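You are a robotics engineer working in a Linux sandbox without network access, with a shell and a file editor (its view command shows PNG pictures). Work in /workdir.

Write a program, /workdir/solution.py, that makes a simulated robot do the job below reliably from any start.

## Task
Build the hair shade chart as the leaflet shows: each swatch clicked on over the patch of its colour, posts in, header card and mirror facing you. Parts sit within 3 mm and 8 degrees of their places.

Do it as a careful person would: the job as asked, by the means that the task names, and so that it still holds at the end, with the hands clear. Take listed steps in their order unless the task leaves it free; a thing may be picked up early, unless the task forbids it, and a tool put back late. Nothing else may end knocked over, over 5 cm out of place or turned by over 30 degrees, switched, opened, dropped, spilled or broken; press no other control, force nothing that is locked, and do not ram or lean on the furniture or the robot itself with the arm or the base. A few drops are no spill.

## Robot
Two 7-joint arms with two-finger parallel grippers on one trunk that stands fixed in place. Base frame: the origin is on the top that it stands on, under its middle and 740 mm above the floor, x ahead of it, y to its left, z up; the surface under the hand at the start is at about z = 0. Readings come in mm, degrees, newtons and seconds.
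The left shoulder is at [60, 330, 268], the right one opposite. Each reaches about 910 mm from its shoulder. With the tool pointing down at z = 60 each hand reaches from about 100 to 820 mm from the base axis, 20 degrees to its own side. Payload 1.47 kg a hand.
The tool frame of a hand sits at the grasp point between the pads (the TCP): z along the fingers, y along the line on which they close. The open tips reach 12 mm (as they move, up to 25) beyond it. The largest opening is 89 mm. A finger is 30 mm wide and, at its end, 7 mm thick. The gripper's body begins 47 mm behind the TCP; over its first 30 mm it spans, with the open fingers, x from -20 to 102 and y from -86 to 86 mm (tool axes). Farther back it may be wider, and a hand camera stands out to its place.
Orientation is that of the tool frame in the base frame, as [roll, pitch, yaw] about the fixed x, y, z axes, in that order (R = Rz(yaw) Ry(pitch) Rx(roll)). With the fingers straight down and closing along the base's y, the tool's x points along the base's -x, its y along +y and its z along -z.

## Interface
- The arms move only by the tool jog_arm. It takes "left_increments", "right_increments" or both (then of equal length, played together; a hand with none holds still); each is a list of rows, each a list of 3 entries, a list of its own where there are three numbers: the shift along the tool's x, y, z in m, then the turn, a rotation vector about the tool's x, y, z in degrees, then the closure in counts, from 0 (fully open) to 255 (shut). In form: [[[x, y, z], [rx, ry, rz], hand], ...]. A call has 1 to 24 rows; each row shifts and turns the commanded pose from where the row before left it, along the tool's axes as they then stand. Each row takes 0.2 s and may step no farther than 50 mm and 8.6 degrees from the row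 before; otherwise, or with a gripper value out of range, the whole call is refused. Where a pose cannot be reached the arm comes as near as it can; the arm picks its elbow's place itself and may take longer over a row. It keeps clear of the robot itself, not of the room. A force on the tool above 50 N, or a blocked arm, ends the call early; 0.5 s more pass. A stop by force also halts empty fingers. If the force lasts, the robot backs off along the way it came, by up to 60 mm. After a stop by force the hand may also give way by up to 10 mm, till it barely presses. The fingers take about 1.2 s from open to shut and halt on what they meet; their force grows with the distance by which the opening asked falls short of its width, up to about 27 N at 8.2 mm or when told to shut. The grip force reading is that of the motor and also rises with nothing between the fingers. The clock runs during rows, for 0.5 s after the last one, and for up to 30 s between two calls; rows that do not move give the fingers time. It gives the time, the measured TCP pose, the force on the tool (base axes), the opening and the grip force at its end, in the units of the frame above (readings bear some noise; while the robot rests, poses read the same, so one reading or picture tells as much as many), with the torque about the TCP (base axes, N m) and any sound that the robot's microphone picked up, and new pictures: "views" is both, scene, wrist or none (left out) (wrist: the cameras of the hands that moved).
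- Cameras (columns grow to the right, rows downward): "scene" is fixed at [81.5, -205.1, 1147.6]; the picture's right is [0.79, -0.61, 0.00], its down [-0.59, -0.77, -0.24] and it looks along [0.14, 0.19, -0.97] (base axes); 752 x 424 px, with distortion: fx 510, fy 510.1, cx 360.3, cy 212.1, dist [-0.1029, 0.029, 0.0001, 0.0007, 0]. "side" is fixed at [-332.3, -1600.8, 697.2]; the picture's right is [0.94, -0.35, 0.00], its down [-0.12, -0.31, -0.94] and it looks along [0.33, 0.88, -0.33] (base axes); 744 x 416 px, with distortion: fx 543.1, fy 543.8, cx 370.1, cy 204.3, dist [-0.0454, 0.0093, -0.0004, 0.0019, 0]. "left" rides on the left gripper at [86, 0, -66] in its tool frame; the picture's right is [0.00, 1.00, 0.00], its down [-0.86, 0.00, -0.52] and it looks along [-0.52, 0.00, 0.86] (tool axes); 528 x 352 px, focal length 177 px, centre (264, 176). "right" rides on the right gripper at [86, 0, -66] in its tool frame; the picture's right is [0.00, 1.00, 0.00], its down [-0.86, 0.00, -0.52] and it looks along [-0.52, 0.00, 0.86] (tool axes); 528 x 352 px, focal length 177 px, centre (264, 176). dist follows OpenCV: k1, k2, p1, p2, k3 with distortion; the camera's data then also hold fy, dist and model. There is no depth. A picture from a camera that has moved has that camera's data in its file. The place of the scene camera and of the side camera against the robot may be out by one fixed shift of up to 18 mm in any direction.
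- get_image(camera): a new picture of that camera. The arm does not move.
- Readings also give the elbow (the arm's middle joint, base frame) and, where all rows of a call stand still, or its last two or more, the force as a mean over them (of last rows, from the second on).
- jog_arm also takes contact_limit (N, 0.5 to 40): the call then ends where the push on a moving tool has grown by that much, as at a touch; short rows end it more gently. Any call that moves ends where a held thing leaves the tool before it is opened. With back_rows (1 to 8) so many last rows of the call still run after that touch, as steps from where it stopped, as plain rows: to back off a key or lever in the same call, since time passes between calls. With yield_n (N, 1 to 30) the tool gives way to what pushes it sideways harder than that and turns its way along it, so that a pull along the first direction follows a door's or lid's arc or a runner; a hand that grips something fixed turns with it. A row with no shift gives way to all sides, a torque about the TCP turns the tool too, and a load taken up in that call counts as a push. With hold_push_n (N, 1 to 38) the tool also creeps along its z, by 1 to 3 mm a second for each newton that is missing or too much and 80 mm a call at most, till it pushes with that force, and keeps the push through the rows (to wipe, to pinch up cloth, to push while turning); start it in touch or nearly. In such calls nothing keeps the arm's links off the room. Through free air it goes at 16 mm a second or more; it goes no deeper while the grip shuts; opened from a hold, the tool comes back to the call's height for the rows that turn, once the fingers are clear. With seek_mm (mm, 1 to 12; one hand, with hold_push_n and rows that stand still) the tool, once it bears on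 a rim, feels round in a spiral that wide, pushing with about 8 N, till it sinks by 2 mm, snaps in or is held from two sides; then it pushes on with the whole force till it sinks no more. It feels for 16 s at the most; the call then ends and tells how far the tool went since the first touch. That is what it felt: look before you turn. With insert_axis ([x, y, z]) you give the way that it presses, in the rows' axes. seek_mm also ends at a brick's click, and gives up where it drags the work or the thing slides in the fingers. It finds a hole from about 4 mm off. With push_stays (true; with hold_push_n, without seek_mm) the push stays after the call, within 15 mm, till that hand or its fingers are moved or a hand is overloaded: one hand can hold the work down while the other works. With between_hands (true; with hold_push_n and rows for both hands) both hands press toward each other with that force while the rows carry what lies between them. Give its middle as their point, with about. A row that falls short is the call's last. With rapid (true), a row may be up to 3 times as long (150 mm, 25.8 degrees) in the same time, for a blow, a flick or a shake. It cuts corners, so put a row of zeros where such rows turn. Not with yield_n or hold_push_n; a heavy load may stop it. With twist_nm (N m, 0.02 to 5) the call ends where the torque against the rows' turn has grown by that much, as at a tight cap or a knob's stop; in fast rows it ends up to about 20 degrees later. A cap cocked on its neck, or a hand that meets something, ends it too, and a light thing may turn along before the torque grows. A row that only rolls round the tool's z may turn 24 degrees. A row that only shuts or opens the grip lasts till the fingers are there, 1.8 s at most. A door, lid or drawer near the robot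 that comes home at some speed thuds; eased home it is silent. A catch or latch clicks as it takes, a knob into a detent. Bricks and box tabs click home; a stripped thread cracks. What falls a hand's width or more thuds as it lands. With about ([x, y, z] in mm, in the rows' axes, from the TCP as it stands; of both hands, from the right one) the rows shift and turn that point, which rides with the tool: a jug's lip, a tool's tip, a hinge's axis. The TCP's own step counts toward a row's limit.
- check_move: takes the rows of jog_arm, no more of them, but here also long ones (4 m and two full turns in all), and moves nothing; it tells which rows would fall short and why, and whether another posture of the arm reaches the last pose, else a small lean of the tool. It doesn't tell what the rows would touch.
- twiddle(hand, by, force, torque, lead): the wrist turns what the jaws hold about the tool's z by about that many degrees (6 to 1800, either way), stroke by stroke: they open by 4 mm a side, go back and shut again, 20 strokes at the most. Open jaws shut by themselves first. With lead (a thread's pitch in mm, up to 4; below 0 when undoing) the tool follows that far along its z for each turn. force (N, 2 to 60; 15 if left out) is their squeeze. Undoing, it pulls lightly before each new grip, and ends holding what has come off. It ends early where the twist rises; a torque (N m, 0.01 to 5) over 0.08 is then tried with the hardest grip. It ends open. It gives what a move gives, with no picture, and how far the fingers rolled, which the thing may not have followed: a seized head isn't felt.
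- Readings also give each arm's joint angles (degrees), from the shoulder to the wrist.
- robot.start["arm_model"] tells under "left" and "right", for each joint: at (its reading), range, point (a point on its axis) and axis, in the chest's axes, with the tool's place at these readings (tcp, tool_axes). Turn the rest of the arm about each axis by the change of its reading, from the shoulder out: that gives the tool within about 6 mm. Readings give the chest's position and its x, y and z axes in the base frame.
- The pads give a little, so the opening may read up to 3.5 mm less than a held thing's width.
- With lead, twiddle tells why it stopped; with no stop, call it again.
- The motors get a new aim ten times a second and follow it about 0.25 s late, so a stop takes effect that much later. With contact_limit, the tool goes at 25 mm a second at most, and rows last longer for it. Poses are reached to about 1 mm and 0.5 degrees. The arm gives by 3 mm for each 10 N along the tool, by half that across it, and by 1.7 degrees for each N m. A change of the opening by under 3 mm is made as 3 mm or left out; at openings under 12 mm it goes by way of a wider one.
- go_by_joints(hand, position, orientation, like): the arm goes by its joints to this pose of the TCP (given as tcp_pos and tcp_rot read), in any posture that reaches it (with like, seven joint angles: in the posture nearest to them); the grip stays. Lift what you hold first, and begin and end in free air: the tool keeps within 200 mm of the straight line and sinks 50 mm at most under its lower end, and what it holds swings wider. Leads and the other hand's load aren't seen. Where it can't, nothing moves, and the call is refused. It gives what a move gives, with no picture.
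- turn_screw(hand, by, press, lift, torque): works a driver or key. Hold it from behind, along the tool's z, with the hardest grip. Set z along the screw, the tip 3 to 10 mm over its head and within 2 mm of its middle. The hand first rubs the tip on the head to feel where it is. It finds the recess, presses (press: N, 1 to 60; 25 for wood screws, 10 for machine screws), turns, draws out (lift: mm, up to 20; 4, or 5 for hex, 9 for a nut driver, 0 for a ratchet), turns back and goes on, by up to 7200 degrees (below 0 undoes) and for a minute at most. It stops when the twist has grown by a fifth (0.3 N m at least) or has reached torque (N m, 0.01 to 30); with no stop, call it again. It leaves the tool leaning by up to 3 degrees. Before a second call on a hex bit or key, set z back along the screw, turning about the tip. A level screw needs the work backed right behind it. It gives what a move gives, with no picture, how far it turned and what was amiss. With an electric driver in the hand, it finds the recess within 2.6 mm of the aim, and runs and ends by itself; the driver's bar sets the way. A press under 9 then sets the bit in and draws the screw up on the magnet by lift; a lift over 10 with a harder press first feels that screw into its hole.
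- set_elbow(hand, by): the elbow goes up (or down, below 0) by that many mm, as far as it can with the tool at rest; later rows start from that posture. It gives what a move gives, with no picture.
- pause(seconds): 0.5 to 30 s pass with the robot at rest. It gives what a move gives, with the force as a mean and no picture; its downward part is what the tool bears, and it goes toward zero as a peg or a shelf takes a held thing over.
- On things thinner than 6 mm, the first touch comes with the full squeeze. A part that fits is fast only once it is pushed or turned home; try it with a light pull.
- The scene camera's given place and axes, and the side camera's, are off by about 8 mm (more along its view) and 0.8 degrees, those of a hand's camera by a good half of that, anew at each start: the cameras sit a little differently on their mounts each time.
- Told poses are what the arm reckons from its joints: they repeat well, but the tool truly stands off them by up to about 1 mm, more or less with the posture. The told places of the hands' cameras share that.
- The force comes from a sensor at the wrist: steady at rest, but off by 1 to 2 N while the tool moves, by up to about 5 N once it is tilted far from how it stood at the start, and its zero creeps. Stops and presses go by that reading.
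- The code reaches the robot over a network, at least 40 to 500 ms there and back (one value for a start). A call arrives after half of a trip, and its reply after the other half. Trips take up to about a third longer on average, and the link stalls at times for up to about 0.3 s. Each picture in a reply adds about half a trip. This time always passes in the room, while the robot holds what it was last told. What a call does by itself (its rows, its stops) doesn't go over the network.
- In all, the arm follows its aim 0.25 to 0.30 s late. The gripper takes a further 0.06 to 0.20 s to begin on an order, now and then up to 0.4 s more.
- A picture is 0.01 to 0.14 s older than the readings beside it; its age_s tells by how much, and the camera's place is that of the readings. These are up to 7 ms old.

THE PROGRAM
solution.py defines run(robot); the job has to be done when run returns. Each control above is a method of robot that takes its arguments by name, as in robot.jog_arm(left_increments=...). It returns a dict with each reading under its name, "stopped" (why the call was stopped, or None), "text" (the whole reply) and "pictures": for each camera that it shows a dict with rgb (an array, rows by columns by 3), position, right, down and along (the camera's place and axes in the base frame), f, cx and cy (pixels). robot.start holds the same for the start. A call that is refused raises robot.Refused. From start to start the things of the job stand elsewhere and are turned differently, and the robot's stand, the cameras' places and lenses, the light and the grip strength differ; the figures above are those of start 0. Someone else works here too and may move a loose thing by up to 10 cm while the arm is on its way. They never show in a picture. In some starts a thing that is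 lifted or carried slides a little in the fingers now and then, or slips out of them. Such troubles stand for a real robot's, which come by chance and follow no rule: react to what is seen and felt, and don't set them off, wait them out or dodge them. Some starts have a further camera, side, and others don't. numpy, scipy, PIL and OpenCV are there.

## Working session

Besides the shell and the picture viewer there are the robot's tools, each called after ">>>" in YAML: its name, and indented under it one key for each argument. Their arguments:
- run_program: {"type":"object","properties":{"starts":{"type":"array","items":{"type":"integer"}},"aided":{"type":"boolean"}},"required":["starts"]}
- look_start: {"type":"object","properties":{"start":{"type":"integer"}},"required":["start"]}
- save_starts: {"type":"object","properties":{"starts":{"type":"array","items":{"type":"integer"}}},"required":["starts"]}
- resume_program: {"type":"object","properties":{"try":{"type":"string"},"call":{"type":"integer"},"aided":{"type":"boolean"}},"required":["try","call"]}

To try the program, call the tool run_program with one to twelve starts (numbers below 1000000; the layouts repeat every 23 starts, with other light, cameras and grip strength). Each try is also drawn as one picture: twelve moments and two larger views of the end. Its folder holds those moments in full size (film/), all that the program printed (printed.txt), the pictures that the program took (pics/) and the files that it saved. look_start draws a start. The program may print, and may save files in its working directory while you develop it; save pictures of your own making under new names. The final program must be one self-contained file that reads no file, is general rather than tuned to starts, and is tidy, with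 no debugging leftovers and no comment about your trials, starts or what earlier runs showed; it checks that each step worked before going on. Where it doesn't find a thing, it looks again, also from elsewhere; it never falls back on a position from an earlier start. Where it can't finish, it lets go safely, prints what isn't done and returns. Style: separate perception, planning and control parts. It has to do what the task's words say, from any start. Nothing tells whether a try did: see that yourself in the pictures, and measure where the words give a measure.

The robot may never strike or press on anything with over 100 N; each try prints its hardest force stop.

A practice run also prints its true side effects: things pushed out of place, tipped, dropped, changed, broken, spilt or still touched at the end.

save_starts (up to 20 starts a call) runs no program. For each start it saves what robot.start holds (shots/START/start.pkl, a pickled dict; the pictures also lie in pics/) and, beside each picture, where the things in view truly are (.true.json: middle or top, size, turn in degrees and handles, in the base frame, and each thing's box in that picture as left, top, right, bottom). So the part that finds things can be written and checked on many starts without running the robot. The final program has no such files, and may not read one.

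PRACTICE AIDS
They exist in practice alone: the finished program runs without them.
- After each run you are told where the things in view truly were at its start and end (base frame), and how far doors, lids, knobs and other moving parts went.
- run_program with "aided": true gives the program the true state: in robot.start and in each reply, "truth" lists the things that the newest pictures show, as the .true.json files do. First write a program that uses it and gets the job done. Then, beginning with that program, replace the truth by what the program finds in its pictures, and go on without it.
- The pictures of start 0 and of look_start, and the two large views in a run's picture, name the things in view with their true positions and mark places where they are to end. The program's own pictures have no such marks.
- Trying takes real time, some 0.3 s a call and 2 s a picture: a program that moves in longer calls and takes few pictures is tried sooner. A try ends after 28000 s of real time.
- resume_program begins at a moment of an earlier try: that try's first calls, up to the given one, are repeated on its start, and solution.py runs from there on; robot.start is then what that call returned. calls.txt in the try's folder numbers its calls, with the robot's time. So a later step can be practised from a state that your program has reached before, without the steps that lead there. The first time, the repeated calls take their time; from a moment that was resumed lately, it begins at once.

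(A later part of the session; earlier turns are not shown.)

```bash
cd /workdir && cat src/d_world.py src/d_xfind.py
```

```text
@dataclass(eq=False)
class Thing:
    name: str
    solid: Solid
    pose: np.ndarray
    colour: np.ndarray = None
    fitted: bool = False  # whether it sits in its place on the board
    clicked: bool = False  # whether it was heard to snap on

    @property
    def corners(self):
        return carry(self.pose, self.solid.corners)

    @property
    def fallen(self):
        """Whether it does anything but stand upright on the table."""
        return self.pose[2, 2] < 0.9999 or abs(self.pose[2, 3]) > 1

    def gap(self, points):
        return self.solid.gap(carry(inverse(self.pose), points))

    def hides(self, eye, points):
        """Which points lie behind the thing."""
        return self.solid.entry(carry(inverse(self.pose), eye), (points - eye) @ self.pose[:3, :3]) < 0.95


class World:
    """What is known of the table and of the things on it."""

    TALLEST = 290.0  # nothing on the table reaches higher

    def __init__(self):
        self.things, self.board = [], None
        self.floor = self.TALLEST  # the arms keep above this until the things are found
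        self.outline = np.zeros((0, 2))
        self.table_sides = self.walls = None

    def besides(self, *things):
        return [thing for thing in self.things if thing not in things]

    @property
    def large(self):
        return [thing for thing in self.things if thing.solid.high[2] > 40 and thing.solid.radius > 70]

    def hides(self, eye, points):
        """Which points lie behind a large thing."""
        return np.any([thing.hides(eye, points) for thing in self.large] + [np.zeros(len(points))], 0)

    def before(self, part, pictures):
        """The things, other than the board, that hide some of a part."""
        return [thing for thing in self.besides(part, self.board)
                if any(thing.hides(picture.eye, part.corners).any() for picture in pictures)]

    def occupied(self, points):
        """Which points lie inside the table or inside a thing."""
        return np.min([points[:, 2], *[thing.gap(points) for thing in self.things]], 0) < -1.5

    def missed_in(self, pictures):
        """The loose parts in whose places a picture shows bare table."""
        def gone(part, picture):
            inner = grow(picture.silhouette(part.solid, part.pose), -1) & ~picture.hidden
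            return inner.sum() > 60 and picture.foreign[inner].mean() < 0.3

        return [part for part in self.things
                if part.solid in PART_COUNTS and not part.fitted and any(gone(part, picture) for picture in pictures)]

    def widen(self, picture):
        """Add the bare table that a picture shows.  Walls may stand anywhere beyond it, except behind the robot."""
        points = np.r_[self.outline, picture.table_points(), block((-30, 150), 700, (0,))[:, :2]]
        self.outline = cv2.approxPolyDP(cv2.convexHull(points.astype(np.float32)), 4, True)[:, 0].astype(float)
        self.table_sides = ConvexHull(self.outline).equations
        self.walls = ConvexHull(np.r_[self.outline, [(-450, -560), (-450, 560)]]).equations

    def inside(self, places):
        """How far places lie inside the table's edge."""
        return -(places[..., :2] @ self.table_sides[:, :2].T + self.table_sides[:, 2]).max(-1)

    def room(self, places, level, part):
        """The free distance around places, to the table's edge and to all but a part that rises above a level."""
        points = np.c_[places[:, :2], np.full(len(places), level + 6)]
        return np.min([self.inside(points)] + [piece.gap(carry(inverse(thing.pose), points))
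                                               for thing in self.besides(part) for piece in thing.solid.pieces
                                               if carry(thing.pose, piece.corners)[:, 2].max() > level + 2], 0)

    def gap(self, points, ignore=(), table=True):
        """The free distance around points; far things are left out."""
        gaps = -(points[:, :2] @ self.walls[:, :2].T + self.walls[:, 2]).max(1)
        if table:
            gaps = np.minimum(gaps, points[:, 2] - self.floor)
        low = np.flatnonzero(points[:, 2] < self.TALLEST + 90)
        for thing in self.things:
            if thing not in ignore:
                local = carry(inverse(thing.pose), points[low])
                near = ((local > thing.solid.low - 90) & (local < thing.solid.high + 90)).all(1)
                if near.any():
                    gaps[low[near]] = np.minimum(gaps[low[near]], thing.solid.gap(local[near]))
        return gaps


# ---- finding the things ------------------------------------------------------

# For each kind of part: its name, the heights at which it is sought, and the turns that leave its outline much the same.
KINDS = {SWATCH: ('swatch', (8,), (0, 180)), POST: ('post', (30, 60, 90), (0, 45, 90, 135)),
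         MIRROR: ('mirror', (6, 55, 70, 85), (0, 180))}
# How a part may come to lie, each time with its length along y.
LYING = {SWATCH: (np.eye(4), turn(y=90), turn(y=-90), turn(x=13) @ turn(y=180)),
         POST: (turn(x=94), turn(x=93) @ turn(z=90)),
         MIRROR: (turn(x=-83), turn(z=180) @ turn(x=118))}
# Patches of spots that have a part's colour; those of a swatch are its label and its hair.
PAINTED = {SWATCH: (grid(np.linspace(-9, 9, 7), (-9, -6, 6, 9), [18]), grid((-4, 0, 4), np.linspace(-44, -22, 6), [12])),
           POST: (grid([0], (-4, 4), range(10, 100, 10)),),
           MIRROR: (grid((-3, 3), [0], range(6, 40, 6)),)}
PATCH_SPOTS = grid((-18, -15, 15, 18), np.linspace(-8, 8, 5), [BOARD_TOP])
PRINT_SPOTS = grid(np.linspace(-70, 70, 57), [-2.5], np.linspace(30, 76, 16))


def best_turn(solid, pose, pictures, turns, *settings, **options):
    """Refine a pose from several turns about the solid's middle; gives the best pose and its share of edges met."""
    middle = shift(*carry(pose, solid.middle))
    return max((refine(solid, middle @ turn(z=yaw) @ inverse(middle) @ pose, pictures, *settings, **options) for yaw in turns),
               key=lambda fit: fit[1])


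def calibrate(board, pictures):
    """The mounting error of one hand's camera, the board's pose as it sees it, and the share of edges met."""
    numbers, met = fit_edges(BOARD, pictures, lambda numbers, picture:
                             inverse(picture.told @ twist(numbers[:6])) @ board @ flat(*numbers[6:]),
                             (4, 4, 4, 0.5, 0.5, 0.5, 8, 8, 3), (8, 6, *ROUGH))
    return twist(numbers[:6]), board @ flat(*numbers[6:]), met


def find_board(world, pictures):
    """The board's rough pose; None if it does not show."""
    pose = Area(world, pictures, [], 8).search(BOARD, [10], range(0, 180, 5), 1)[0][1]
    own = max(([picture for picture in pictures if picture.side == side] for side in ('left', 'right')), key=len)
    poses = [refine(BOARD, pose @ turn(z=yaw), pictures, reaches=(8, 6, 4, 3))[0] for yaw in (0, 180)]
    _, pose, met = max((calibrate(pose, own) for pose in poses), key=lambda fit: fit[2])
    return pose if met > 0.7 else None


def find_large(world, pictures, solid, heights):
    """The pose of a large thing; None if it does not show."""
    pose = Area(world, pictures, world.things, 6).search(solid, heights, range(0, 360, 5), 1)[0][1]
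    pose, met = best_turn(solid, pose, pictures, (0, 180), (20, 20, 0, 0, 0, 8), (10, 8, 6, *ROUGH), others=world.things)
    return pose if met > 0.5 else None


def find_card(slot, pictures):
    """The pose of the card that stands or leans in a slot; None if it does not show."""
    pose, met = max((refine(CARD, slot @ shift(y=aside) @ turn(x=lean), pictures, (4, 2, 0, 4, 0, 1), frame=slot)
                     for aside, lean in grid((-2, 2), (-6, -3, 0, 3, 6))), key=lambda fit: fit[1])
    return max((pose, pose @ turn(z=180)), key=lambda pose: print_evidence(pose, pictures)) if met > 0.5 else None


def print_evidence(card, pictures):
    """Above zero if the face of the card that is at the front in a pose shows print, below if it is blank."""
    contrasts = []
    for picture in pictures:
        pixels = picture.project(carry(card, PRINT_SPOTS))
        shown = picture.shows(pixels)
        if shown.mean() > 0.7 and unit(carry(inverse(card), picture.eye) - CARD.middle)[1] < -0.4:
            contrasts.append(np.ptp(np.percentile(picture.sample(picture.look, pixels[shown][None])[0, :, 0], (10, 90))))
    return np.median(contrasts) - 0.3 if contrasts else 0.0


def find_parts(world, pictures):
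    """The loose parts that stand upright on the table."""
    area, candidates, found = Area(world, pictures, world.things, 3), [], []
    for solid, count in PART_COUNTS.items():
        name, heights, turns = KINDS[solid]
        for score, pose in area.search(solid, heights, range(0, 45 if solid is POST else 360, 15), count + 3):
            pose, met = best_turn(solid, pose, pictures, turns, (6, 6, 0, 0, 0, 15), ROUGH[2:], others=world.things)
            if score > 0.55 and met > 0.6:
                candidates.append((score + 2 * met, Thing(name, solid, pose)))
    for _, part in sorted(candidates, key=lambda candidate: -candidate[0]):
        middle = carry(part.pose, part.solid.middle * [1, 1, 0.1])
        free = all(other.gap(middle) > 8 for other in found + world.things)
        if free and sum(other.solid is part.solid for other in found) < PART_COUNTS[part.solid]:
            found.append(part)
    return found


def find_clutter(world, pictures):
    """Boxes, a little taller than a post, around whatever else stands on the table."""
    area = Area(world, pictures, world.things, 4)
    mean, least = area.layer(10)
    count, labels = cv2.connectedComponents(grow(grow((mean > 0.6) & (least > 0.4), -3), 3).astype(np.uint8))
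    outlines = [cv2.convexHull(area.places[labels == label].astype(np.float32))[:, 0] for label in range(1, count)]
    return [Thing('clutter', Solid(Piece([(x, y, z) for x, y in outline for z in (0, POST_HEIGHT + 2)], None)), np.eye(4))
            for outline in outlines]


def colour_at(points, pictures):
    """The usual look of a patch of points, against that of the table."""
    looks = []
    for picture in sorted(pictures, key=lambda picture: np.linalg.norm(picture.eye - points[0])):
        pixels = picture.project(points)
        if picture.shows(pixels).all():
            looks.append(np.median(picture.sample(picture.look, pixels[None])[0], 0) - picture.table)
    return np.median(looks[:7], 0) if looks else np.zeros(3)


def colour_of(solid, pose, pictures):
    return np.mean([colour_at(carry(pose, spots), pictures) for spots in PAINTED[solid]], 0)


def pair_colours(first, second):
    """For each of the first colours, the number of its match among the second."""
    first, second = [(colours - np.mean(colours, 0)) / np.std(colours, 0) * [0.6, 1, 1] for colours in (first, second)]
    return linear_sum_assignment(cdist(first, second, 'sqeuclidean'))[1]


def resting(solid, tilt):
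    """The pose of a tilted solid that touches the table, with its middle over the origin."""
    return shift(*-carry(tilt, solid.middle)[:2], -carry(tilt, solid.corners)[:, 2].min()) @ tilt


def guess_poses(solid, area, tinted):
    """Poses in which a part may stand or lie, on the table, on the board or on other parts."""
    _, heights, turns = KINDS[solid]
    lying, poses = [resting(solid, tilt) for tilt in LYING[solid]], []
    for where, level in ((area, 0), (area, BOARD_TOP), (tinted, BOARD_TOP), (tinted, BOARD_TOP + 14)):
        for _, pose in where.search(solid, [level + 11], range(0, 360, 10), 3, shift(z=level) @ lying[0]):
            poses += [pose @ inverse(lying[0]) @ turn(z=yaw) @ rest for rest in lying for yaw in (0, 180)]
        for _, pose in where.search(solid, np.add(heights, level), range(0, 360, 15), 1, shift(z=level)):
            poses += [pose @ turn(z=yaw) for yaw in turns]
    return poses


def find_stray(world, pictures, part, around):
    """The likeliest pose of a part that was moved or has fallen, and the share of its edges met."""
    solid, chance = part.solid, np.random.default_rng(len(pictures))
    area, tinted = Area(world, pictures, world.things, 3, around), Area(world, pictures, [], 3, around, part.colour)
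    body = chance.uniform(solid.low, solid.high, (600, 3))
    body, middle = body[solid.gap(body) < 0], shift(*solid.middle)

    def judged(guess):
        pose, met = refine(solid, guess, pictures, (6, 6, 5, 8, 8, 12), ROUGH[1:], others=world.large)
        points = carry(pose, body)
        filled = area.at(points[None])[0].mean()
        paint = tinted.at(carry(pose, np.concatenate(PAINTED[solid]))[None])[0].mean()
        paint = paint if pose[2, 2] > -0.8 else 0.3 - paint  # upside down, the colour is hidden
        return 2 * met + filled + 0.5 * paint - 3 * world.occupied(points).mean(), pose, met

    def improved(fit, tries):
        for _ in range(tries):
            nudge = middle @ twist(chance.normal(0, (4, 4, 4, 12, 12, 12))) @ inverse(middle)
            fit = max(fit, judged(fit[1] @ nudge), key=itemgetter(0))
        return fit

    fits = [judged(guess) for guess in [part.pose, *guess_poses(solid, area, tinted)]]
    for kept, tries in ((10, 4), (5, 8), (2, 20)):
        fits = [improved(fit, tries) for fit in sorted(fits, key=itemgetter(0))[-kept:]]
    _, pose, met = max(fits, key=itemgetter(0))
    if pose[2, 2] > 0.996 and abs(pose[2, 3]) < 3:
        pose = refine(solid, flat(*pose[:2, 3], heading(pose)), pictures, reaches=FINE, others=world.large)[0]
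    return pose, met


def register(world, picture, *held):
    """Correct the place of a picture's camera by the board in it; gives the correction."""
    board = world.board.pose
    seen, _ = refine(BOARD, board, [picture], (1.5, 1.5, 0.3, 0.1, 0.1, 0.3), ROUGH[2:], board, [*world.besides(world.board), *held])
    correction = board @ inverse(seen)
    picture.pose = correction @ picture.pose
    return correction


def fit_in_hand(solid, pose, tool, pictures):
    """The pose of a held part and the share of edges met.  Only two cameras can tell how it has slid."""
    pads = tool @ shift(z=15)
    if len(pictures) == 1:
        return refine(solid, pose, pictures, (1, 0.5, 0.1, 0.1, 0.1, 0.5), ROUGH[2:], pads)
    spread = (4, 1, 4, 5, 5, 4) if solid is MIRROR else (4, 0.5, 4, 0.5, 5, 1)  # a round rim can roll between the pads
    return refine(solid, pose, pictures, spread, ROUGH, pads, restarts=25)


def sits(world, part, pictures):
    """Whether registered pictures show a part where it was put.  One alone cannot tell its height."""
    spread = (2, 2, 2 if len(pictures) > 1 else 0.2, 1, 1, 2)
    pose, met = refine(part.solid, part.pose, pictures, spread, ROUGH[1:], part.pose, world.before(part, pictures))
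    return met > 0.4 and alike(pose, part.pose, 5, 8)
```

```bash
cd /workdir && cat src/e_planning.py src/f_planner.py
```

```text
# =============================================================================
# Planning
# =============================================================================

CAMERA_MOUNT = shift(86, 0, -66) @ turn(y=-31.1) @ turn(z=90)  # the hand's camera in the tool frame
DOWN = turn(y=180)  # fingers down, closing along y
GAZE = turn(y=-18) @ DOWN @ turn(z=90)  # a camera that has what lies below it clear of the fingers
OPEN = 88.8
ELBOWS = (0, -35, 35, -70, 70)  # angles of the third joint that are tried
FOLDS = ((-45, 0, 125, 0, 100), (-15, 0, 105, 0, 90), (-40, 0, 90, 0, 100))  # joints 2 to 6 of an arm held high
MAST = np.concatenate([beads(*capsule) for capsule in MAST_CAPSULES])


@dataclass(eq=False)
class Viewpoint:
    arm: 'Arm'
    posture: np.ndarray
    camera: np.ndarray


class Arm:
    """The joints and the body of one arm.  Postures are given as rows of seven angles."""

    def __init__(self, side, start):
        model = start['arm_model'][side]
        chest = shift(*start['chest position'])
        chest[:3, :3] = np.array(start['chest axes']).T
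        self.side, self.rest, self.limits = side, np.array(model['at']), np.array(model['range'])
        self.points, self.axes = carry(chest, model['point']), unit(np.array(model['axis']) @ chest[:3, :3].T)
        self.tcp = shift(*model['tcp'])
        self.tcp[:3, :3] = Rotation.from_matrix(np.array(model['tool_axes']).T).as_matrix()
        self.tcp = chest @ self.tcp
        self.spins = np.zeros((7, 4, 4))
        for spin, point, axis in zip(self.spins, self.points, self.axes):
            spin[:3, :3] = np.cross(np.eye(3), axis)
            spin[:3, 3] = np.cross(point, axis)
        self.foot, self.sense = self.points[0] * [1, 1, 0], np.sign(self.axes[0, 2])
        upright = self.frames(np.zeros((1, 7)))[0]
        spheres, links = [], []
        for link, *capsule in ARM_CAPSULES:
            for *centre, radius in beads(*capsule):
                spheres.append([*carry(inverse(upright[link]), self.foot + np.multiply(centre, [1, self.sense, 1])), radius])
                links.append(link)
        self.spheres, self.links = np.array(spheres), np.array(links)
        self.posture, self.opening, self.load = self.rest, OPEN, None  # kept up to date by the control

    def frames(self, postures):
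        """How each link has moved from the posture of the arm's model."""
        angles = np.radians(postures - self.rest)[..., None, None]
        steps = np.eye(4) + np.sin(angles) * self.spins + (1 - np.cos(angles)) * (self.spins @ self.spins)
        frames = [np.broadcast_to(np.eye(4), steps[:, 0].shape)]
        for joint in range(7):
            frames.append(frames[-1] @ steps[:, joint])
        return np.stack(frames, 1)

    def tool(self, postures):
        return self.frames(postures)[:, -1] @ self.tcp

    def body(self, postures, opening, load=None):
        """Centres, radii and link numbers of the spheres of the arm, the hand and its load (link 8)."""
        hand = hand_spheres(opening)
        load = np.zeros((0, 4)) if load is None else load
        carried = np.r_[hand, load]
        centres = np.r_[self.spheres[:, :3], carry(self.tcp, carried[:, :3])]
        links = np.r_[self.links, np.full(len(hand), 7), np.full(len(load), 8)]
        frames = self.frames(postures)
        moved = [centres[links == link] @ frames[:, min(link, 7), :3, :3].swapaxes(1, 2) + frames[:, min(link, 7), None, :3, 3]
                 for link in range(9)]
        return np.concatenate(moved, 1), np.r_[self.spheres[:, 3], carried[:, 3]], links

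    def spheres_now(self, first, last):
        """The larger spheres (x, y, z, radius) of some links of the arm as it stands."""
        centres, radii, links = self.body(self.posture[None], self.opening, self.load)
        return np.c_[centres[0], radii][(links >= first) & (links <= last) & ((radii > 5) | (links == 8))]

    def seeds(self, poses, elbow):
        """Postures with the elbow up from which to search for these tool poses."""
        wrist = poses[:, :3, 3] - 250 * poses[:, :3, 2] - self.foot
        postures = np.tile([0.0, 0, 0, 110, 0, 70, 0], (len(poses), 1))
        postures[:, 0], postures[:, 2] = self.sense * np.degrees(np.arctan2(wrist[:, 1], wrist[:, 0])) - 0.7 * elbow, elbow
        across = np.einsum('nij,ni->nj', self.tool(postures)[:, :3, :3], poses[:, :3, 0])
        roll = np.sign(self.axes[6] @ self.tcp[:3, 2])
        postures[:, 6] = roll * np.degrees(np.arctan2(across[:, 1], across[:, 0]))
        return postures

    def solve(self, poses, seeds):
        """Postures for tool poses with the third joint as in the seeds, and which of them are good."""
        postures, errors = np.array(seeds, float), np.full(len(poses), np.inf)
        for _ in range(30):
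            busy = np.flatnonzero(errors > 0.1)
            if not len(busy):
                break
            frames = self.frames(postures[busy])
            tool, goal = frames[:, -1] @ self.tcp, poses[busy]
            axes = (frames[:, :7, :3, :3] @ self.axes[:, :, None])[..., 0]
            points = (frames[:, :7, :3, :3] @ self.points[:, :, None])[..., 0] + frames[:, :7, :3, 3]
            effect = np.concatenate([np.cross(axes, tool[:, None, :3, 3] - points), 250 * axes], -1)
            effect[:, 2] = 0
            miss = np.c_[goal[:, :3, 3] - tool[:, :3, 3], 125 * np.cross(tool[:, :3, :3], goal[:, :3, :3], axis=1).sum(2)]
            errors[busy] = np.linalg.norm((goal - tool)[:, :3] * [100, 100, 100, 1], axis=(1, 2))
            step = np.degrees(effect @ np.linalg.solve(effect.swapaxes(1, 2) @ effect + 100 * np.eye(6), miss[..., None]))[..., 0]
            postures[busy] += step * 25 / np.maximum(np.abs(step).max(1, keepdims=True), 25)
        postures[:, 6] = (postures[:, 6] + 180) % 360 - 180
        return postures, (errors < 1) & (self.slack(postures) > 10)

    def slack(self, postures):
        """How many degrees the nearest joint limit is away."""
        return np.minimum(postures - self.limits[:, 0], self.limits[:, 1] - postures).min(-1)


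def way_through(postures):
    return np.concatenate([np.linspace(*ends, 4) for ends in zip(postures, postures[1:])])


class Planner:
    """Finds postures and ways that keep the arms clear of the room and of each other."""

    MARGIN = 12.0  # what a hand or its load keeps free in passing

    def __init__(self, world, arms):
        self.world, self.arms, self.chance = world, arms, np.random.default_rng(0)
        self.trunk = np.concatenate([MAST] + [beads(arm.foot + [12, 0, low], arm.foot + [12, 0, high], radius)
                                              for arm in arms for low, high, radius in ((0, 70, 64), (110, 200, 53))])

    def other(self, arm):
        return self.arms[arm is self.arms[0]]

    def clearance(self, arm, postures, opening, load=None, touched=(), alone=False):
        """The least free distance in each posture.

        The fingers and the load may come near the touched things, if any, and then
        near the table too.  When alone, the other arm counts as parked away.
        """
        centres, radii, links = arm.body(postures, opening, load)
        fine = (links == 8) | (radii < 6)
        radii = radii + np.where(links < 7, 10, np.where(fine, 0, 3))
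        moving, inner, outer = links >= 3, links <= 2, links >= 5
        gaps = [self.world.gap(centres[:, chosen].reshape(-1, 3), ignore, not ignore).reshape(len(postures), -1) - radii[chosen]
                for chosen, ignore in ((fine, touched), (moving & ~fine, ()))]
        other = self.other(arm)
        fixed = np.r_[self.trunk, other.spheres_now(0, 1), other.spheres_now(2, 0 if alone else 8) + [0, 0, 0, 15]]
        to_fixed = (cdist(centres[:, moving].reshape(-1, 3), fixed[:, :3]) - fixed[:, 3]).min(1)
        gaps.append(to_fixed.reshape(len(postures), -1) - radii[moving] - np.where(links[moving] == 8, 0, 6))
        to_own = np.linalg.norm(centres[:, outer, None] - centres[:, None, inner], axis=-1) - radii[inner]
        gaps.append(to_own.min(2) - radii[outer] + 8)
        return np.concatenate(gaps, 1).min(1)

    def free_postures(self, arm, poses):
        """For each pose of the open hand the plainest posture in free air, and which poses have one."""
        found, done = np.zeros((len(poses), 7)), np.zeros(len(poses), bool)
        near = np.linalg.norm(poses[:, :3, 3] - 150 * poses[:, :3, 2] - arm.points[1], axis=1) < 800
        for elbow in ELBOWS:
            left = np.flatnonzero(near & ~done)
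            postures, good = arm.solve(poses[left], arm.seeds(poses[left], elbow))
            if good.any():
                good[good] = self.clearance(arm, postures[good], OPEN, alone=True) > self.MARGIN
            found[left[good]], done[left[good]] = postures[good], True
        return found, done

    @staticmethod
    def travel(first, second):
        return np.linalg.norm((first - second) * [1, 1, 0.7, 0.7, 0.4, 0.4, 0.3], axis=-1)

    def passable(self, arm, first, second):
        """Whether the straight way by the joints is clear; near its ends it need only get no tighter."""
        postures = np.linspace(first, second, int(self.travel(first, second)) + 3)
        clear = self.clearance(arm, postures, arm.opening, arm.load)
        gone = np.r_[0, np.linalg.norm(np.diff(arm.tool(postures)[:, :3, 3], axis=0), axis=1).cumsum()]
        needed = np.minimum(self.MARGIN, np.minimum(clear[0] + 0.1 * gone, clear[-1] + 0.1 * (gone[-1] - gone)))
        return (clear > needed - 2).all()

    def route(self, arm, goal):
        """Postures that lead the arm to a goal, each within an easy step of the last; None if there are none."""
        if self.clearance(arm, goal[None], arm.opening, arm.load)[0] < -6:
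            return None
        ends = np.array([arm.posture, goal])
        offsets = [(0, 0, rise) for rise in (50, 110, 200, 300)] + [(x, y, 60) for x, y in circle(60, 6)]
        beside, good = arm.solve(np.array([shift(*offset) @ tool for offset in offsets for tool in arm.tool(ends)]),
                                 np.tile(ends, (len(offsets), 1)))
        folded = [np.r_[turned, shape, ends[:, 6].mean()] for turned in np.linspace(*ends[:, 0], 3) for shape in FOLDS]
        stops = np.r_[beside[good], folded]
        scattered = self.chance.normal(stops[self.chance.integers(len(stops), size=80)], (30, 20, 25, 20, 20, 20, 20))
        way = self.shortest_way(arm, ends, stops) or self.shortest_way(arm, ends, np.r_[stops, scattered[arm.slack(scattered) > 12]])
        return way and [posture for step in zip(way, way[1:]) for posture in self.split(arm, *step)]

    def shortest_way(self, arm, ends, stops):
        """A list of postures from one end to the other by way of some of the stops; None if none is found."""
        stops = np.r_[ends, stops[self.clearance(arm, stops, arm.opening, arm.load) > self.MARGIN]]
        costs, tried = self.travel(stops[:, None], stops) + 20, set()
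        while len(tried) < 200:
            lengths, before = dijkstra(costs, indices=0, return_predecessors=True)
            if np.isinf(lengths[1]):
                break
            way = [1]
            while way[0]:
                way.insert(0, before[way[0]])
            for step in zip(way, way[1:]):
                if step not in tried:
                    tried.add(step)
                    if not self.passable(arm, *stops[list(step)]):
                        costs[step] = costs[step[::-1]] = np.inf
                        break
            else:
                return list(stops[way])
        return None

    def split(self, arm, first, second):
        """Halve a step until the tool stays near its straight line."""
        path = arm.tool(np.linspace(first, second, 9))[:, :3, 3]
        bulge = np.linalg.norm(path - np.linspace(path[0], path[-1], 9), axis=1).max()
        if bulge < 130 and path[:, 2].min() > path[[0, -1], 2].min() - 30:
            return [second]
        middle = (first + second) / 2
        return self.split(arm, first, middle) + self.split(arm, middle, second)

    def room(self, arm, postures, others):
        """How far the spheres of the other arm, in each of its postures, stay from an arm in all of its own."""
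        centres, radii, _ = arm.body(np.asarray(postures), OPEN, arm.load)
        other_centres, other_radii, links = self.other(arm).body(np.asarray(others), OPEN)
        big, other_big = radii > 6, (links >= 2) & (other_radii > 6)
        gaps = cdist(other_centres[:, other_big].reshape(-1, 3), centres[:, big].reshape(-1, 3)) - np.tile(radii[big], len(postures))
        return gaps.min(1).reshape(len(others), -1) - other_radii[other_big]

    def parkings(self, arm):
        """Postures in which an arm can wait, held high."""
        parkings = np.array([np.r_[turned, shape, 0] for turned in range(-150, 91, 20) for shape in FOLDS])
        return parkings[self.clearance(arm, parkings, OPEN, arm.load, alone=True) > self.MARGIN]

    def best_parkings(self, idle, postures):
        """Parkings that leave the other arm room in some postures and on its way through them, the best one first."""
        arm, parkings = self.other(idle), self.parkings(idle)
        at_work = self.room(arm, postures, parkings).min(1).clip(max=60)
        on_way = self.room(arm, way_through([arm.posture, *postures]), parkings).clip(max=220)
        crowding = 30 * np.log(np.exp(-on_way / 30).mean(1))
        return parkings[np.argsort(0.2 * self.travel(parkings, idle.posture) + crowding - 5 * at_work)]

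    def viewpoints(self, cameras, arms):
        """The postures that bring the camera of one of the arms to some of these poses."""
        options = []
        for arm in arms:
            postures, good = self.free_postures(arm, cameras @ inverse(CAMERA_MOUNT))
            options += [Viewpoint(arm, posture, camera) for posture, camera in zip(postures[good], cameras[good])]
        return options

    def high_viewpoints(self):
        """Views down on the table from above everything that stands on it."""
        places = grid(np.arange(-100, 800, 150), np.arange(-750, 751, 150))
        return self.viewpoints(np.array([flat(x, y, yaw) @ shift(z=420) @ GAZE for x, y in places[self.world.inside(places) > 60]
                                         for yaw in range(0, 360, 60)]), self.arms)

    def viewpoints_on(self, points, arms, distances, slants):
        """Views from all round that show most of some points, a little above the picture's middle."""
        cameras = [shift(*points.mean(0)) @ turn(z=yaw) @ turn(y=-slant) @ shift(z=distance) @ GAZE
                   for yaw, distance, slant in grid(range(0, 360, 30), distances, slants)]
        return [view for view in self.viewpoints(np.array(cameras), arms) if self.in_sight(view, points).mean() > 0.7]

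    def in_sight(self, view, points):
        """Which points a viewpoint will show, clear of the fingers, the robot's body and the large things."""
        seen = carry(inverse(view.camera), points)
        across, down = seen[:, :2].T / np.maximum(seen[:, 2], 1)
        centres, radii, links = view.arm.body(view.posture[None], OPEN)
        spheres = np.r_[np.c_[centres[0], radii][links < 7], self.other(view.arm).spheres_now(0, 1), MAST]
        eye = view.camera[:3, 3]
        framed = (np.abs(across) < 1.4) & (down > -0.92) & (down < 0.12)
        return framed & ~blocked(eye, unit(points - eye), spheres) & ~self.world.hides(eye, points)
```

```bash
cd /workdir && cat src/g_grips.py src/h_control.py
```

```text
# ---- gripping and carrying parts --------------------------------------------

class Grip:
    """A pinch on a part: at the origin of a frame, along its y, with the hand leaning about that line."""

    def __init__(self, frame, width, lean, cost, play=15):
        self.tool = frame @ turn(y=lean) @ DOWN @ shift(z=10 - finger_tip(width))
        self.width, self.cost = width, cost + (lean / 12) ** 2
        self.opening, self.release = (width + play, max(width + 8, 16)) if width else (0, 0)

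    def hover(self, pose, rise=None):
        """The tool backed away from the part; by default until it is above all small things."""
        tool = pose @ self.tool
        tip = carry(tool, (0, 0, finger_tip(self.width)))
        way_out = unit([0, 0, 1] - tool[2, 1] * tool[:3, 1])  # upwards along the pads
        return shift(*way_out * (max(60, (122 - tip[2]) / way_out[2]) if rise is None else rise)) @ tool


def grips(frame, width, leans, cost=0.0, play=15):
    """Pinches with the camera on either side."""
    return [Grip(frame @ turn(z=yaw), width, lean, cost, play) for yaw in (0, 180) for lean in leans]


def lowest_corner(lean):
    """Where the leaning fingers reach lowest, in the frame of their grip."""
    return carry(turn(y=lean), (15 * np.sign(lean), 0, -10))


def swatch_grips(leans, cost=0.0, play=15):
    """The head is held by its sides, with the fingertips just above its underside."""
    return [grip for lean in leans for grip in grips(shift(z=3 - lowest_corner(lean)[2]) @ turn(z=90), 26, [lean], cost, play)]


def post_grips(yaw, width, cost):
    """The column is held by the middle of the fingers or, where room is scarce, by their leading halves."""
    frame = shift(z=72) @ turn(z=yaw)
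    return grips(frame, width, LEANS, cost) + [Grip(frame @ turn(z=side) @ shift(9 * np.sign(lean), 0, 8), width, lean, cost + 5, 10)
                                               for side in (0, 180) for lean in LEANS[1:]]


def touches(spot, cost):
    """The tips of the shut fingers on the origin of a frame."""
    return [Grip(spot @ turn(z=yaw) @ shift(*-lowest_corner(lean)), 0, lean, cost)
            for lean in LEANS[:7] for yaw in range(0, 360, 45)]


LEANS = (0, 15, -15, 28, -28, 40, -40, 52)
GRIPS = {
    SWATCH: swatch_grips(LEANS) + swatch_grips(LEANS[:5], cost=8, play=8),
    POST: post_grips(0, 16, cost=0) + post_grips(90, 20, cost=1),
    MIRROR: grips(shift(*DISC[:3, 3]) @ turn(z=90), 58, LEANS) + grips(DISC @ shift(z=10), 8, LEANS, cost=6, play=24),
    CARD: [grip for along in (0, -40, 40) for grip in grips(shift(along, 0, 66), 5, LEANS[:5], abs(along) / 5, play=27)]}
PRESSES = touches(shift(z=18), 0)  # on a swatch's head
DRAGS = PRESSES + touches(shift(0, -36, 13), 4)  # on its head or on its hair
FEET = [(x, y, 6, 9) for x, y in grid((-8, 8), (-8, 8))]
FILLINGS = {SWATCH: beads((0, 0, 9), (0, -50, 9), 15),
            POST: np.r_[beads((0, 0, 30), (0, 0, 96), 13), FEET],
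            MIRROR: np.r_[[(*DISC[:3, 3], 30), (0, 0, 28, 12)], FEET],
            CARD: np.concatenate([beads((-102, 0, z), (102, 0, z), 8) for z in (6, 42, 79)])}
LIFTS = {SWATCH: 52, POST: 52, MIRROR: 52, CARD: 105}  # how high above its place a part is carried


# Where a fallen part can be pinched: a frame with the fingers closing along y, the width, and spots (x, z) of the faces.
HEAD_SIDE, HEAD_TOP = [grid(np.linspace(-12, 12, 9), np.linspace(-high, high, 9)) for high in (8, 12)]
COLUMN = grid((-6, 0, 6), np.linspace(-10, 10, 5))
PINCHES = {SWATCH: ((shift(z=9) @ turn(z=90), 26, HEAD_SIDE), (shift(z=9), 26, HEAD_SIDE), (shift(z=9) @ turn(x=90), 18, HEAD_TOP)),
           POST: [(shift(z=z) @ turn(z=yaw), width, COLUMN) for z in (76, 36) for yaw, width in ((0, 16), (90, 20))],
           MIRROR: ((DISC @ turn(z=90), 58, grid(np.linspace(-3, 3, 5), (-3, 0, 3))),)}
# The tilts at which a fallen part is let go, the best first.  A swatch that lies on its side or upside down is first
# stood on its head's end.  The last of these tilts leave it to settle by itself.
RIGHTINGS = {SWATCH: ([np.eye(4), turn(x=-35)], [turn(x=-98), turn(x=-90) @ turn(z=10), turn(x=-90) @ turn(z=-10)]),
             POST: ([np.eye(4)],), MIRROR: ([np.eye(4)],)}


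def load_of(solid, held):
    """Spheres in the tool frame that fill a part which sits in the hand with a pose."""
    return np.c_[carry(held, FILLINGS[solid][:, :3]), FILLINGS[solid][:, 3]]


@dataclass
class Reach:
    """How a hand comes down on a part and lifts it."""
    cost: float
    postures: np.ndarray  # from hovering (first) by the grip to the lifted part (last)


@dataclass
class Transfer:
    cost: float
    arm: Arm
    grip: Grip
    goal: np.ndarray
    pick: Reach
    place: Reach


class Errand:
    """Plans how a part gets to its goal: directly, or by way of a stop where it is gripped anew."""

    EASY = 18.0  # a transfer that costs no more is taken as it is

    def __init__(self, planner, part, failed=()):
        self.planner, self.world, self.part, self.failed = planner, planner.world, part, list(failed)
        self.reaches = {}
        self.parkings = {arm: planner.parkings(planner.other(arm)) for arm in planner.arms}

    def reach(self, arm, grip, pose, opening):
        key = arm, grip, pose.tobytes(), opening
        if key not in self.reaches:
            self.reaches[key] = self.find_reach(arm, grip, pose, opening)
        return self.reaches[key]

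    def find_reach(self, arm, grip, pose, opening):
        part, board = self.part, self.world.board
        top, bottom = grip.hover(pose), grip.hover(pose, 0)
        tools = np.array([shift(*share * (top - bottom)[:3, 3]) @ bottom for share in (1, 0.7, 0.45, 0.2, 0)]
                         + [shift(z=share * LIFTS[part.solid]) @ bottom for share in (0.5, 1)])
        corners = carry(pose, part.solid.corners)
        touched = [part, board] if corners[:, 2].min() > SOCKET_FLOOR - 2 else [part]
        holders = touched + [thing for thing in self.world.things if thing.gap(corners).min() < 4]
        load, best = load_of(part.solid, inverse(grip.tool)) if grip.width else None, None
        for elbow in ELBOWS:
            if best and best.cost <= abs(elbow) / 12:
                break
            postures, good = arm.solve(tools, arm.seeds(tools, elbow))
            if good.all() and np.ptp(postures, axis=0).max() < 60:
                clear = min(self.planner.clearance(arm, postures[:5], opening, None, touched, alone=True).min(),
                            self.planner.clearance(arm, postures[5:], grip.width, load, holders, alone=True).min() + 5,
                            self.planner.room(arm, postures[::2], self.parkings[arm]).min(1).max() - 30)
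                cost = abs(elbow) / 12 + 2 * max(0, 9 - clear) + 0.5 * max(0, 25 - arm.slack(postures).min())
                if clear > 1 and (not best or cost < best.cost):
                    best = Reach(cost, postures)
        return best

    def direct(self, start, goals, choices, limit=np.inf):
        """The cheapest transfer from a pose to one of some goals; None if there is none within a cost."""
        options = [(grip.cost + 6 * self.failed.count((arm, grip)) + np.linalg.norm(start[:3, 3] - arm.foot) / 400, arm, grip)
                   for arm in self.planner.arms for grip in choices]
        best = None
        for cost, arm, grip in sorted(options, key=lambda option: option[0]):
            pick = cost < limit and self.reach(arm, grip, start, grip.opening)
            for goal in goals if pick and cost + pick.cost < limit else ():
                place = self.reach(arm, grip, goal, grip.release)
                total = cost + pick.cost + place.cost if place else np.inf
                if total < limit:
                    best, limit = Transfer(total, arm, grip, goal, pick, place), total
        return best

    def room_around(self, places, level=0):
        """The free distance around places on the table or on the board, the part itself aside."""
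        points, trunk = np.c_[places[:, :2], np.full(len(places), level + 9)], self.planner.trunk
        return np.minimum(self.world.room(points, level, self.part), (cdist(points, trunk[:, :3]) - trunk[:, 3]).min(1))

    def free_stops(self, tilt=np.eye(4)):
        """Poses of the part with room all round, those near it and near the board first."""
        places = grid(*[np.arange(low, high, 30) for low, high in zip(self.world.outline.min(0), self.world.outline.max(0))])
        room = np.minimum(self.room_around(places), cdist(places, [arm.foot[:2] for arm in self.planner.arms]).min(1) - 150)
        away = cdist(places, [self.part.pose[:2, 3], self.world.board.pose[:2, 3]]).sum(1)
        spots = []
        for index in np.argsort(away - 8 * np.minimum(room, 90)):
            if room[index] > 55 and all(np.linalg.norm(places[index] - spot) > 90 for spot in spots):
                spots.append(places[index])
        return [flat(*spot, heading(self.part.pose) + yaw) @ resting(self.part.solid, tilt)
                for spot in spots[:8] for yaw in (0, 45, -45, 90, -90, 135, -135, 180)]

    def drag_stops(self):
        """Poses to which the part can be dragged in a straight line, the roomiest first."""
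        part, stops = self.part, []
        level = BOARD_TOP if part.corners[:, 2].min() > 12 else 0
        outline, middle = carry(part.pose, part.solid.samples[::5, :3])[:, :2], carry(part.pose, part.solid.middle)[:2]
        room = self.room_around(outline, level).min()
        for step in np.concatenate([circle(length, 16) for length in (15, 30, 55, 80)]):
            rooms = [self.room_around(outline + share * step, level).min() for share in np.linspace(0.2, 1, 5)]
            borne = not level or self.world.board.gap(np.r_[middle + step, BOARD_TOP / 2]) < -8
            if borne and min(rooms) > min(room - (3 if part.fallen else 0.5), 8):
                luck = self.planner.chance.exponential(6 * len(self.failed[1:]))
                stops.append((np.linalg.norm(step) / 5 - rooms[-1] + luck, shift(*step) @ part.pose))
        return [stop for _, stop in sorted(stops, key=itemgetter(0))]

    def detour(self, best, stops, choices, goals=None):
        """A much cheaper transfer than the best so far, to a stop from where the part is easy to take to its goals, or just to take."""
        limit = best.cost - 5 if best else np.inf
        for stop in stops:
            if limit < self.EASY:
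                break
            first = self.direct(self.part.pose, [stop], choices, limit)
            if first and self.direct(stop, goals or [stop], GRIPS[self.part.solid], self.EASY - 4):
                best, limit = first, first.cost - 5
        return best

    def best_pinch(self, start, end, frame, width, face, lean, play):
        """The grip with a lean that covers most of a face, with the hand clear at the start and at the end; else None."""
        options = [Grip(frame @ turn(y=lean) @ shift(aside, 0, back) @ turn(y=-lean), width, lean, (15 - play) / 2, play)
                   for aside, back in grid((0, -6, 6, -12, 12), np.arange(-2, 25, 1.5))]
        tools = np.array([grip.tool for grip in options])
        on_pads = (face - tools[:, None, :3, 3]) @ tools[:, :3, :3] - [0, 0, finger_tip(width) - 16]
        covered = (np.abs(on_pads[..., ::2]) < (14, 15)).all(2).mean(1)
        hand = np.r_[hand_spheres(width + 2), hand_spheres(width + play)]
        for index in np.argsort(-covered, kind='stable')[:np.count_nonzero(covered > 0.06)]:
            centres = carry(tools[index], hand[:, :3])
            free = np.minimum(carry(start, centres)[:, 2], carry(end, centres)[:, 2]) - hand[:, 3] - np.where(hand[:, 3] < 6, 2, 5)
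            if free.min() > 0 and (self.part.solid.gap(centres) > hand[:, 3] - 0.5).all() and (
                    self.world.gap(carry(start, centres), [self.part]) > hand[:, 3] + np.where(hand[:, 3] < 6, 2, 5)).all():
                options[index].cost += 20 * (1 - covered[index]) + 2 / covered[index] - 2
                return options[index]
        return None

    def turning_grips(self, start, tilt):
        """Grips that can take the part from a pose and set it on the table with a tilt."""
        end, found = resting(self.part.solid, tilt), []
        for frame, width, spots in PINCHES[self.part.solid]:
            face = carry(frame, np.insert(spots, 1, 0, axis=1))
            if abs((start @ frame)[2, 1]) < 0.6 and abs((end @ frame)[2, 1]) < 0.01:
                for pinch in (frame, frame @ turn(z=180)):
                    first, last = (np.degrees(np.arctan2(*(pose @ pinch)[2, [0, 2]])) for pose in (start, end))
                    for lean, play in grid((0, -15, 15, -25, 25, -33, 33, -45, 45, -56, 56), (15, 8)):
                        last_lean = (first + lean - last + 180) % 360 - 180
                        grip = abs(last_lean) < 86 and self.best_pinch(start, end, pinch @ turn(y=first), width, face, lean, play)
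                        if grip:
                            grip.cost += (last_lean / 16) ** 2 + self.planner.chance.exponential(3 * len(self.failed[1:]))
                            found.append(grip)
        return sorted(found, key=lambda grip: grip.cost)[:12]

    def righting(self, start):
        """A transfer that leaves a fallen part on the table, upright or nearer to it; None if there is none."""
        for tilts in RIGHTINGS[self.part.solid]:
            best = None
            for tilt in tilts:
                best = self.direct(start, self.free_stops(tilt), self.turning_grips(start, tilt), best.cost if best else np.inf) or best
            if best:
                return best
        return None

    def can_take(self, pose, tilt):
        return self.direct(pose, [pose], self.turning_grips(pose, tilt)) is not None

    def shifting(self, tilt):
        """A transfer that takes a fallen part as it lies to where it can be righted; None if there is none."""
        choices = self.turning_grips(self.part.pose, tilt)
        for stop in self.free_stops(tilt):
            first = self.direct(self.part.pose, [stop], choices)
            if first and self.righting(stop):
                return first
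        return None

    def freeing(self, tilt):
        """A drag that takes a fallen part to where the fingers fit round it; None if there is none."""
        start, solid = self.part.pose, self.part.solid
        above = shift(z=100) @ shift(*(start @ PINCHES[solid][0][0])[:3, 3])
        depth = solid.entry((inverse(start) @ above)[:3, 3], -start[2, :3])
        choices = touches(inverse(start) @ above @ shift(z=-depth), 0)
        for stop in self.drag_stops():
            first = self.direct(start, [stop], choices)
            if first and self.can_take(stop, tilt):
                return first
        return None

    def recovery(self):
        """The next transfer of a fallen part; None if there is none."""
        start = self.part.pose
        tilt = max(LYING[self.part.solid], key=lambda tilt: tilt[2, :3] @ start[2, :3])
        return self.righting(start) or (self.shifting if self.can_take(start, tilt) else self.freeing)(tilt)

    def plan(self, goals):
        """The next transfer of the part; None if it cannot be brought to any of the goals."""
        solid = self.part.solid
        if self.part.fitted:
            return self.direct(self.part.pose, [self.part.pose], PRESSES)
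        if solid is not CARD and self.part.fallen:
            return self.recovery()
        best = self.direct(self.part.pose, goals, GRIPS[solid])
        if solid is not CARD:
            best = self.detour(best, self.free_stops(), GRIPS[solid], goals)
        if solid is SWATCH:
            best = self.detour(best, self.drag_stops(), DRAGS)
        return best


# =============================================================================
# Control
# =============================================================================


class Trouble(Exception):
    """A step did not work out; what it was after may be tried again."""


class Hand:
    """Moves one arm and reads its sensors."""

    WIDTHS, COUNTS = (0, 4.8, 15.6, 26.4, 36.4, 54.4, 71.6, OPEN), (255, 240, 210, 180, 150, 100, 50, 0)

    def __init__(self, rig, arm):
        self.rig, self.arm, self.side = rig, arm, arm.side
        self.closure = 0
        self.camera_error = np.eye(4)
        self.aim = self.pose  # the pose that the arm was last told

    def reading(self, name):
        return np.array(self.rig.reply[f'{self.side}_{name}'], float)

    @property
    def pose(self):
        pose = shift(*self.reading('tcp_pos'))
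        pose[:3, :3] = Rotation.from_euler('xyz', self.reading('tcp_rot'), degrees=True).as_matrix()
        return pose

    def go_by_joints(self, posture):
        """Go straight by the joints; tells whether the robot took the call."""
        goal = self.arm.tool(posture[None])[0]
        angles = Rotation.from_matrix(goal[:3, :3]).as_euler('xyz', degrees=True)
        try:
            stopped = self.rig.call('go_by_joints', hand=self.side, position=goal[:3, 3].tolist(),
                                    orientation=angles.tolist(), like=posture.tolist())['stopped']
        except self.rig.robot.Refused:
            return False
        self.aim = self.pose if stopped else goal
        if stopped:
            raise Trouble(f'the {self.side} arm was stopped on its way')
        return True

    def go(self, posture):
        """Go to a posture.  Where the robot refuses, go part of the way, and the rest by rows; turn back if they fall short."""
        for share in (0.5, 0.5, None):
            if self.go_by_joints(posture):
                return
            if share:
                self.go_by_joints(self.arm.posture + share * (posture - self.arm.posture))
        start = self.aim
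        steps = int(np.abs(posture - self.arm.posture).sum() / 3) + 2
        if not self.follow(self.arm.tool(np.linspace(self.arm.posture, posture, steps)[1:])):
            self.feel(start)
            raise Trouble(f'the {self.side} arm cannot get to where it should')

    def jog(self, steps, **options):
        """Play rows of jog_arm, each given as a shift and a rotation vector."""
        rows = [[(step[:3] / 1000).tolist(), step[3:].tolist(), self.closure] for step in steps]
        return self.rig.call('jog_arm', **{f'{self.side}_increments': rows}, **options)

    def follow(self, poses, **options):
        """Go through poses that lie close together; tells whether the hand got to the last without being stopped."""
        steps = [untwist(inverse(before) @ after) for before, after in zip([self.aim, *poses], poses)]
        arrived = all(not self.jog(steps[first:first + 24], **options)['stopped'] for first in range(0, len(steps), 24))
        arrived = arrived and not any('out of reach' in key for key in self.rig.reply) and apart(self.pose, poses[-1])[0] < 5
        self.aim = poses[-1] if arrived else self.pose
        return arrived

    def feel(self, goal, stride=30.0, **options):
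        """Go straight towards a pose; tells whether the hand got there."""
        step = untwist(inverse(self.aim) @ goal)
        count = int(max(np.linalg.norm(step[:3]) / stride, np.linalg.norm(step[3:]) / 6)) + 1
        return self.follow([self.aim @ twist(step * (done + 1) / count) for done in range(count)], **options)

    def move(self, goal, stride=30.0, **options):
        if not self.feel(goal, stride, **options):
            raise Trouble(f'the {self.side} hand was stopped')

    def press(self, force, **options):
        """Push straight down; gives the reply."""
        reply = self.jog(np.zeros((8, 6)), hold_push_n=force, insert_axis=(-self.aim[2, :3]).tolist(), **options)
        self.aim = self.pose
        return reply

    def set_opening(self, width):
        closure = int(np.interp(width, self.WIDTHS, self.COUNTS))
        if closure != self.closure:
            self.closure = closure
            self.jog(np.zeros((1, 6)))

    def picture(self):
        shot = self.rig.robot.get_image(camera=self.side)['pictures'][self.side]
        return self.rig.picture(shot, self)


class Rig:
    """The robot: both hands, and the planner that keeps them clear."""

    def __init__(self, robot, world):
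        self.robot, self.reply = robot, robot.start
        arms = [Arm(side, robot.start) for side in ('left', 'right')]
        self.hands = {arm: Hand(self, arm) for arm in arms}
        self.planner = Planner(world, arms)
        self.take(robot.start)

    def take(self, reply):
        self.reply = reply
        for arm, hand in self.hands.items():
            arm.posture, arm.opening = hand.reading('joint angles'), float(hand.reading('gripper_width'))
        return reply

    def call(self, name, **arguments):
        return self.take(getattr(self.robot, name)(**arguments))

    def picture(self, shot, hand=None):
        """Make a picture from a shot of a hand's camera, or of a fixed one."""
        spheres = [arm.spheres_now(0, 6 if other is hand else 7) for arm, other in self.hands.items()]
        pieces = [carry(other.pose, corners) for arm, other in self.hands.items() for corners in hand_pieces(arm.opening)]
        return Picture(shot, hand and hand.side, np.concatenate([MAST, *spheres]), pieces,
                       hand.camera_error if hand else np.eye(4))

    def travel(self, arm, posture):
        """Bring an arm to a posture by a clear way; tells whether there was one."""
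        route = self.planner.route(arm, posture)
        for stop in route or ():
            self.hands[arm].go(stop)
        return route is not None

    def park(self, idle, postures):
        """Take an arm out of the way of the other one's postures."""
        for parking in self.planner.best_parkings(idle, postures)[:4]:
            if self.planner.travel(parking, idle.posture) < 8 or self.travel(idle, parking):
                return

    def bring(self, arm, *postures, room=60):
        """Bring an arm to the first of some postures, with room around all of them."""
        idle = self.planner.other(arm)
        rooms = self.planner.room(arm, [arm.posture], [idle.posture]).min(), room + 5
        if any(self.planner.room(arm, way, [idle.posture]).min() < needed
               for way, needed in ((postures, room), (way_through([arm.posture, postures[0]]), min(rooms) - 5))):
            if rooms[0] < 90:
                self.park(arm, [idle.posture])
            self.park(idle, postures)
        if not self.travel(arm, postures[0]):
            self.park(arm, [idle.posture])
            self.park(idle, postures)
            if not self.travel(arm, postures[0]):
                raise Trouble(f'there is no clear way for the {arm.side} arm')
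```

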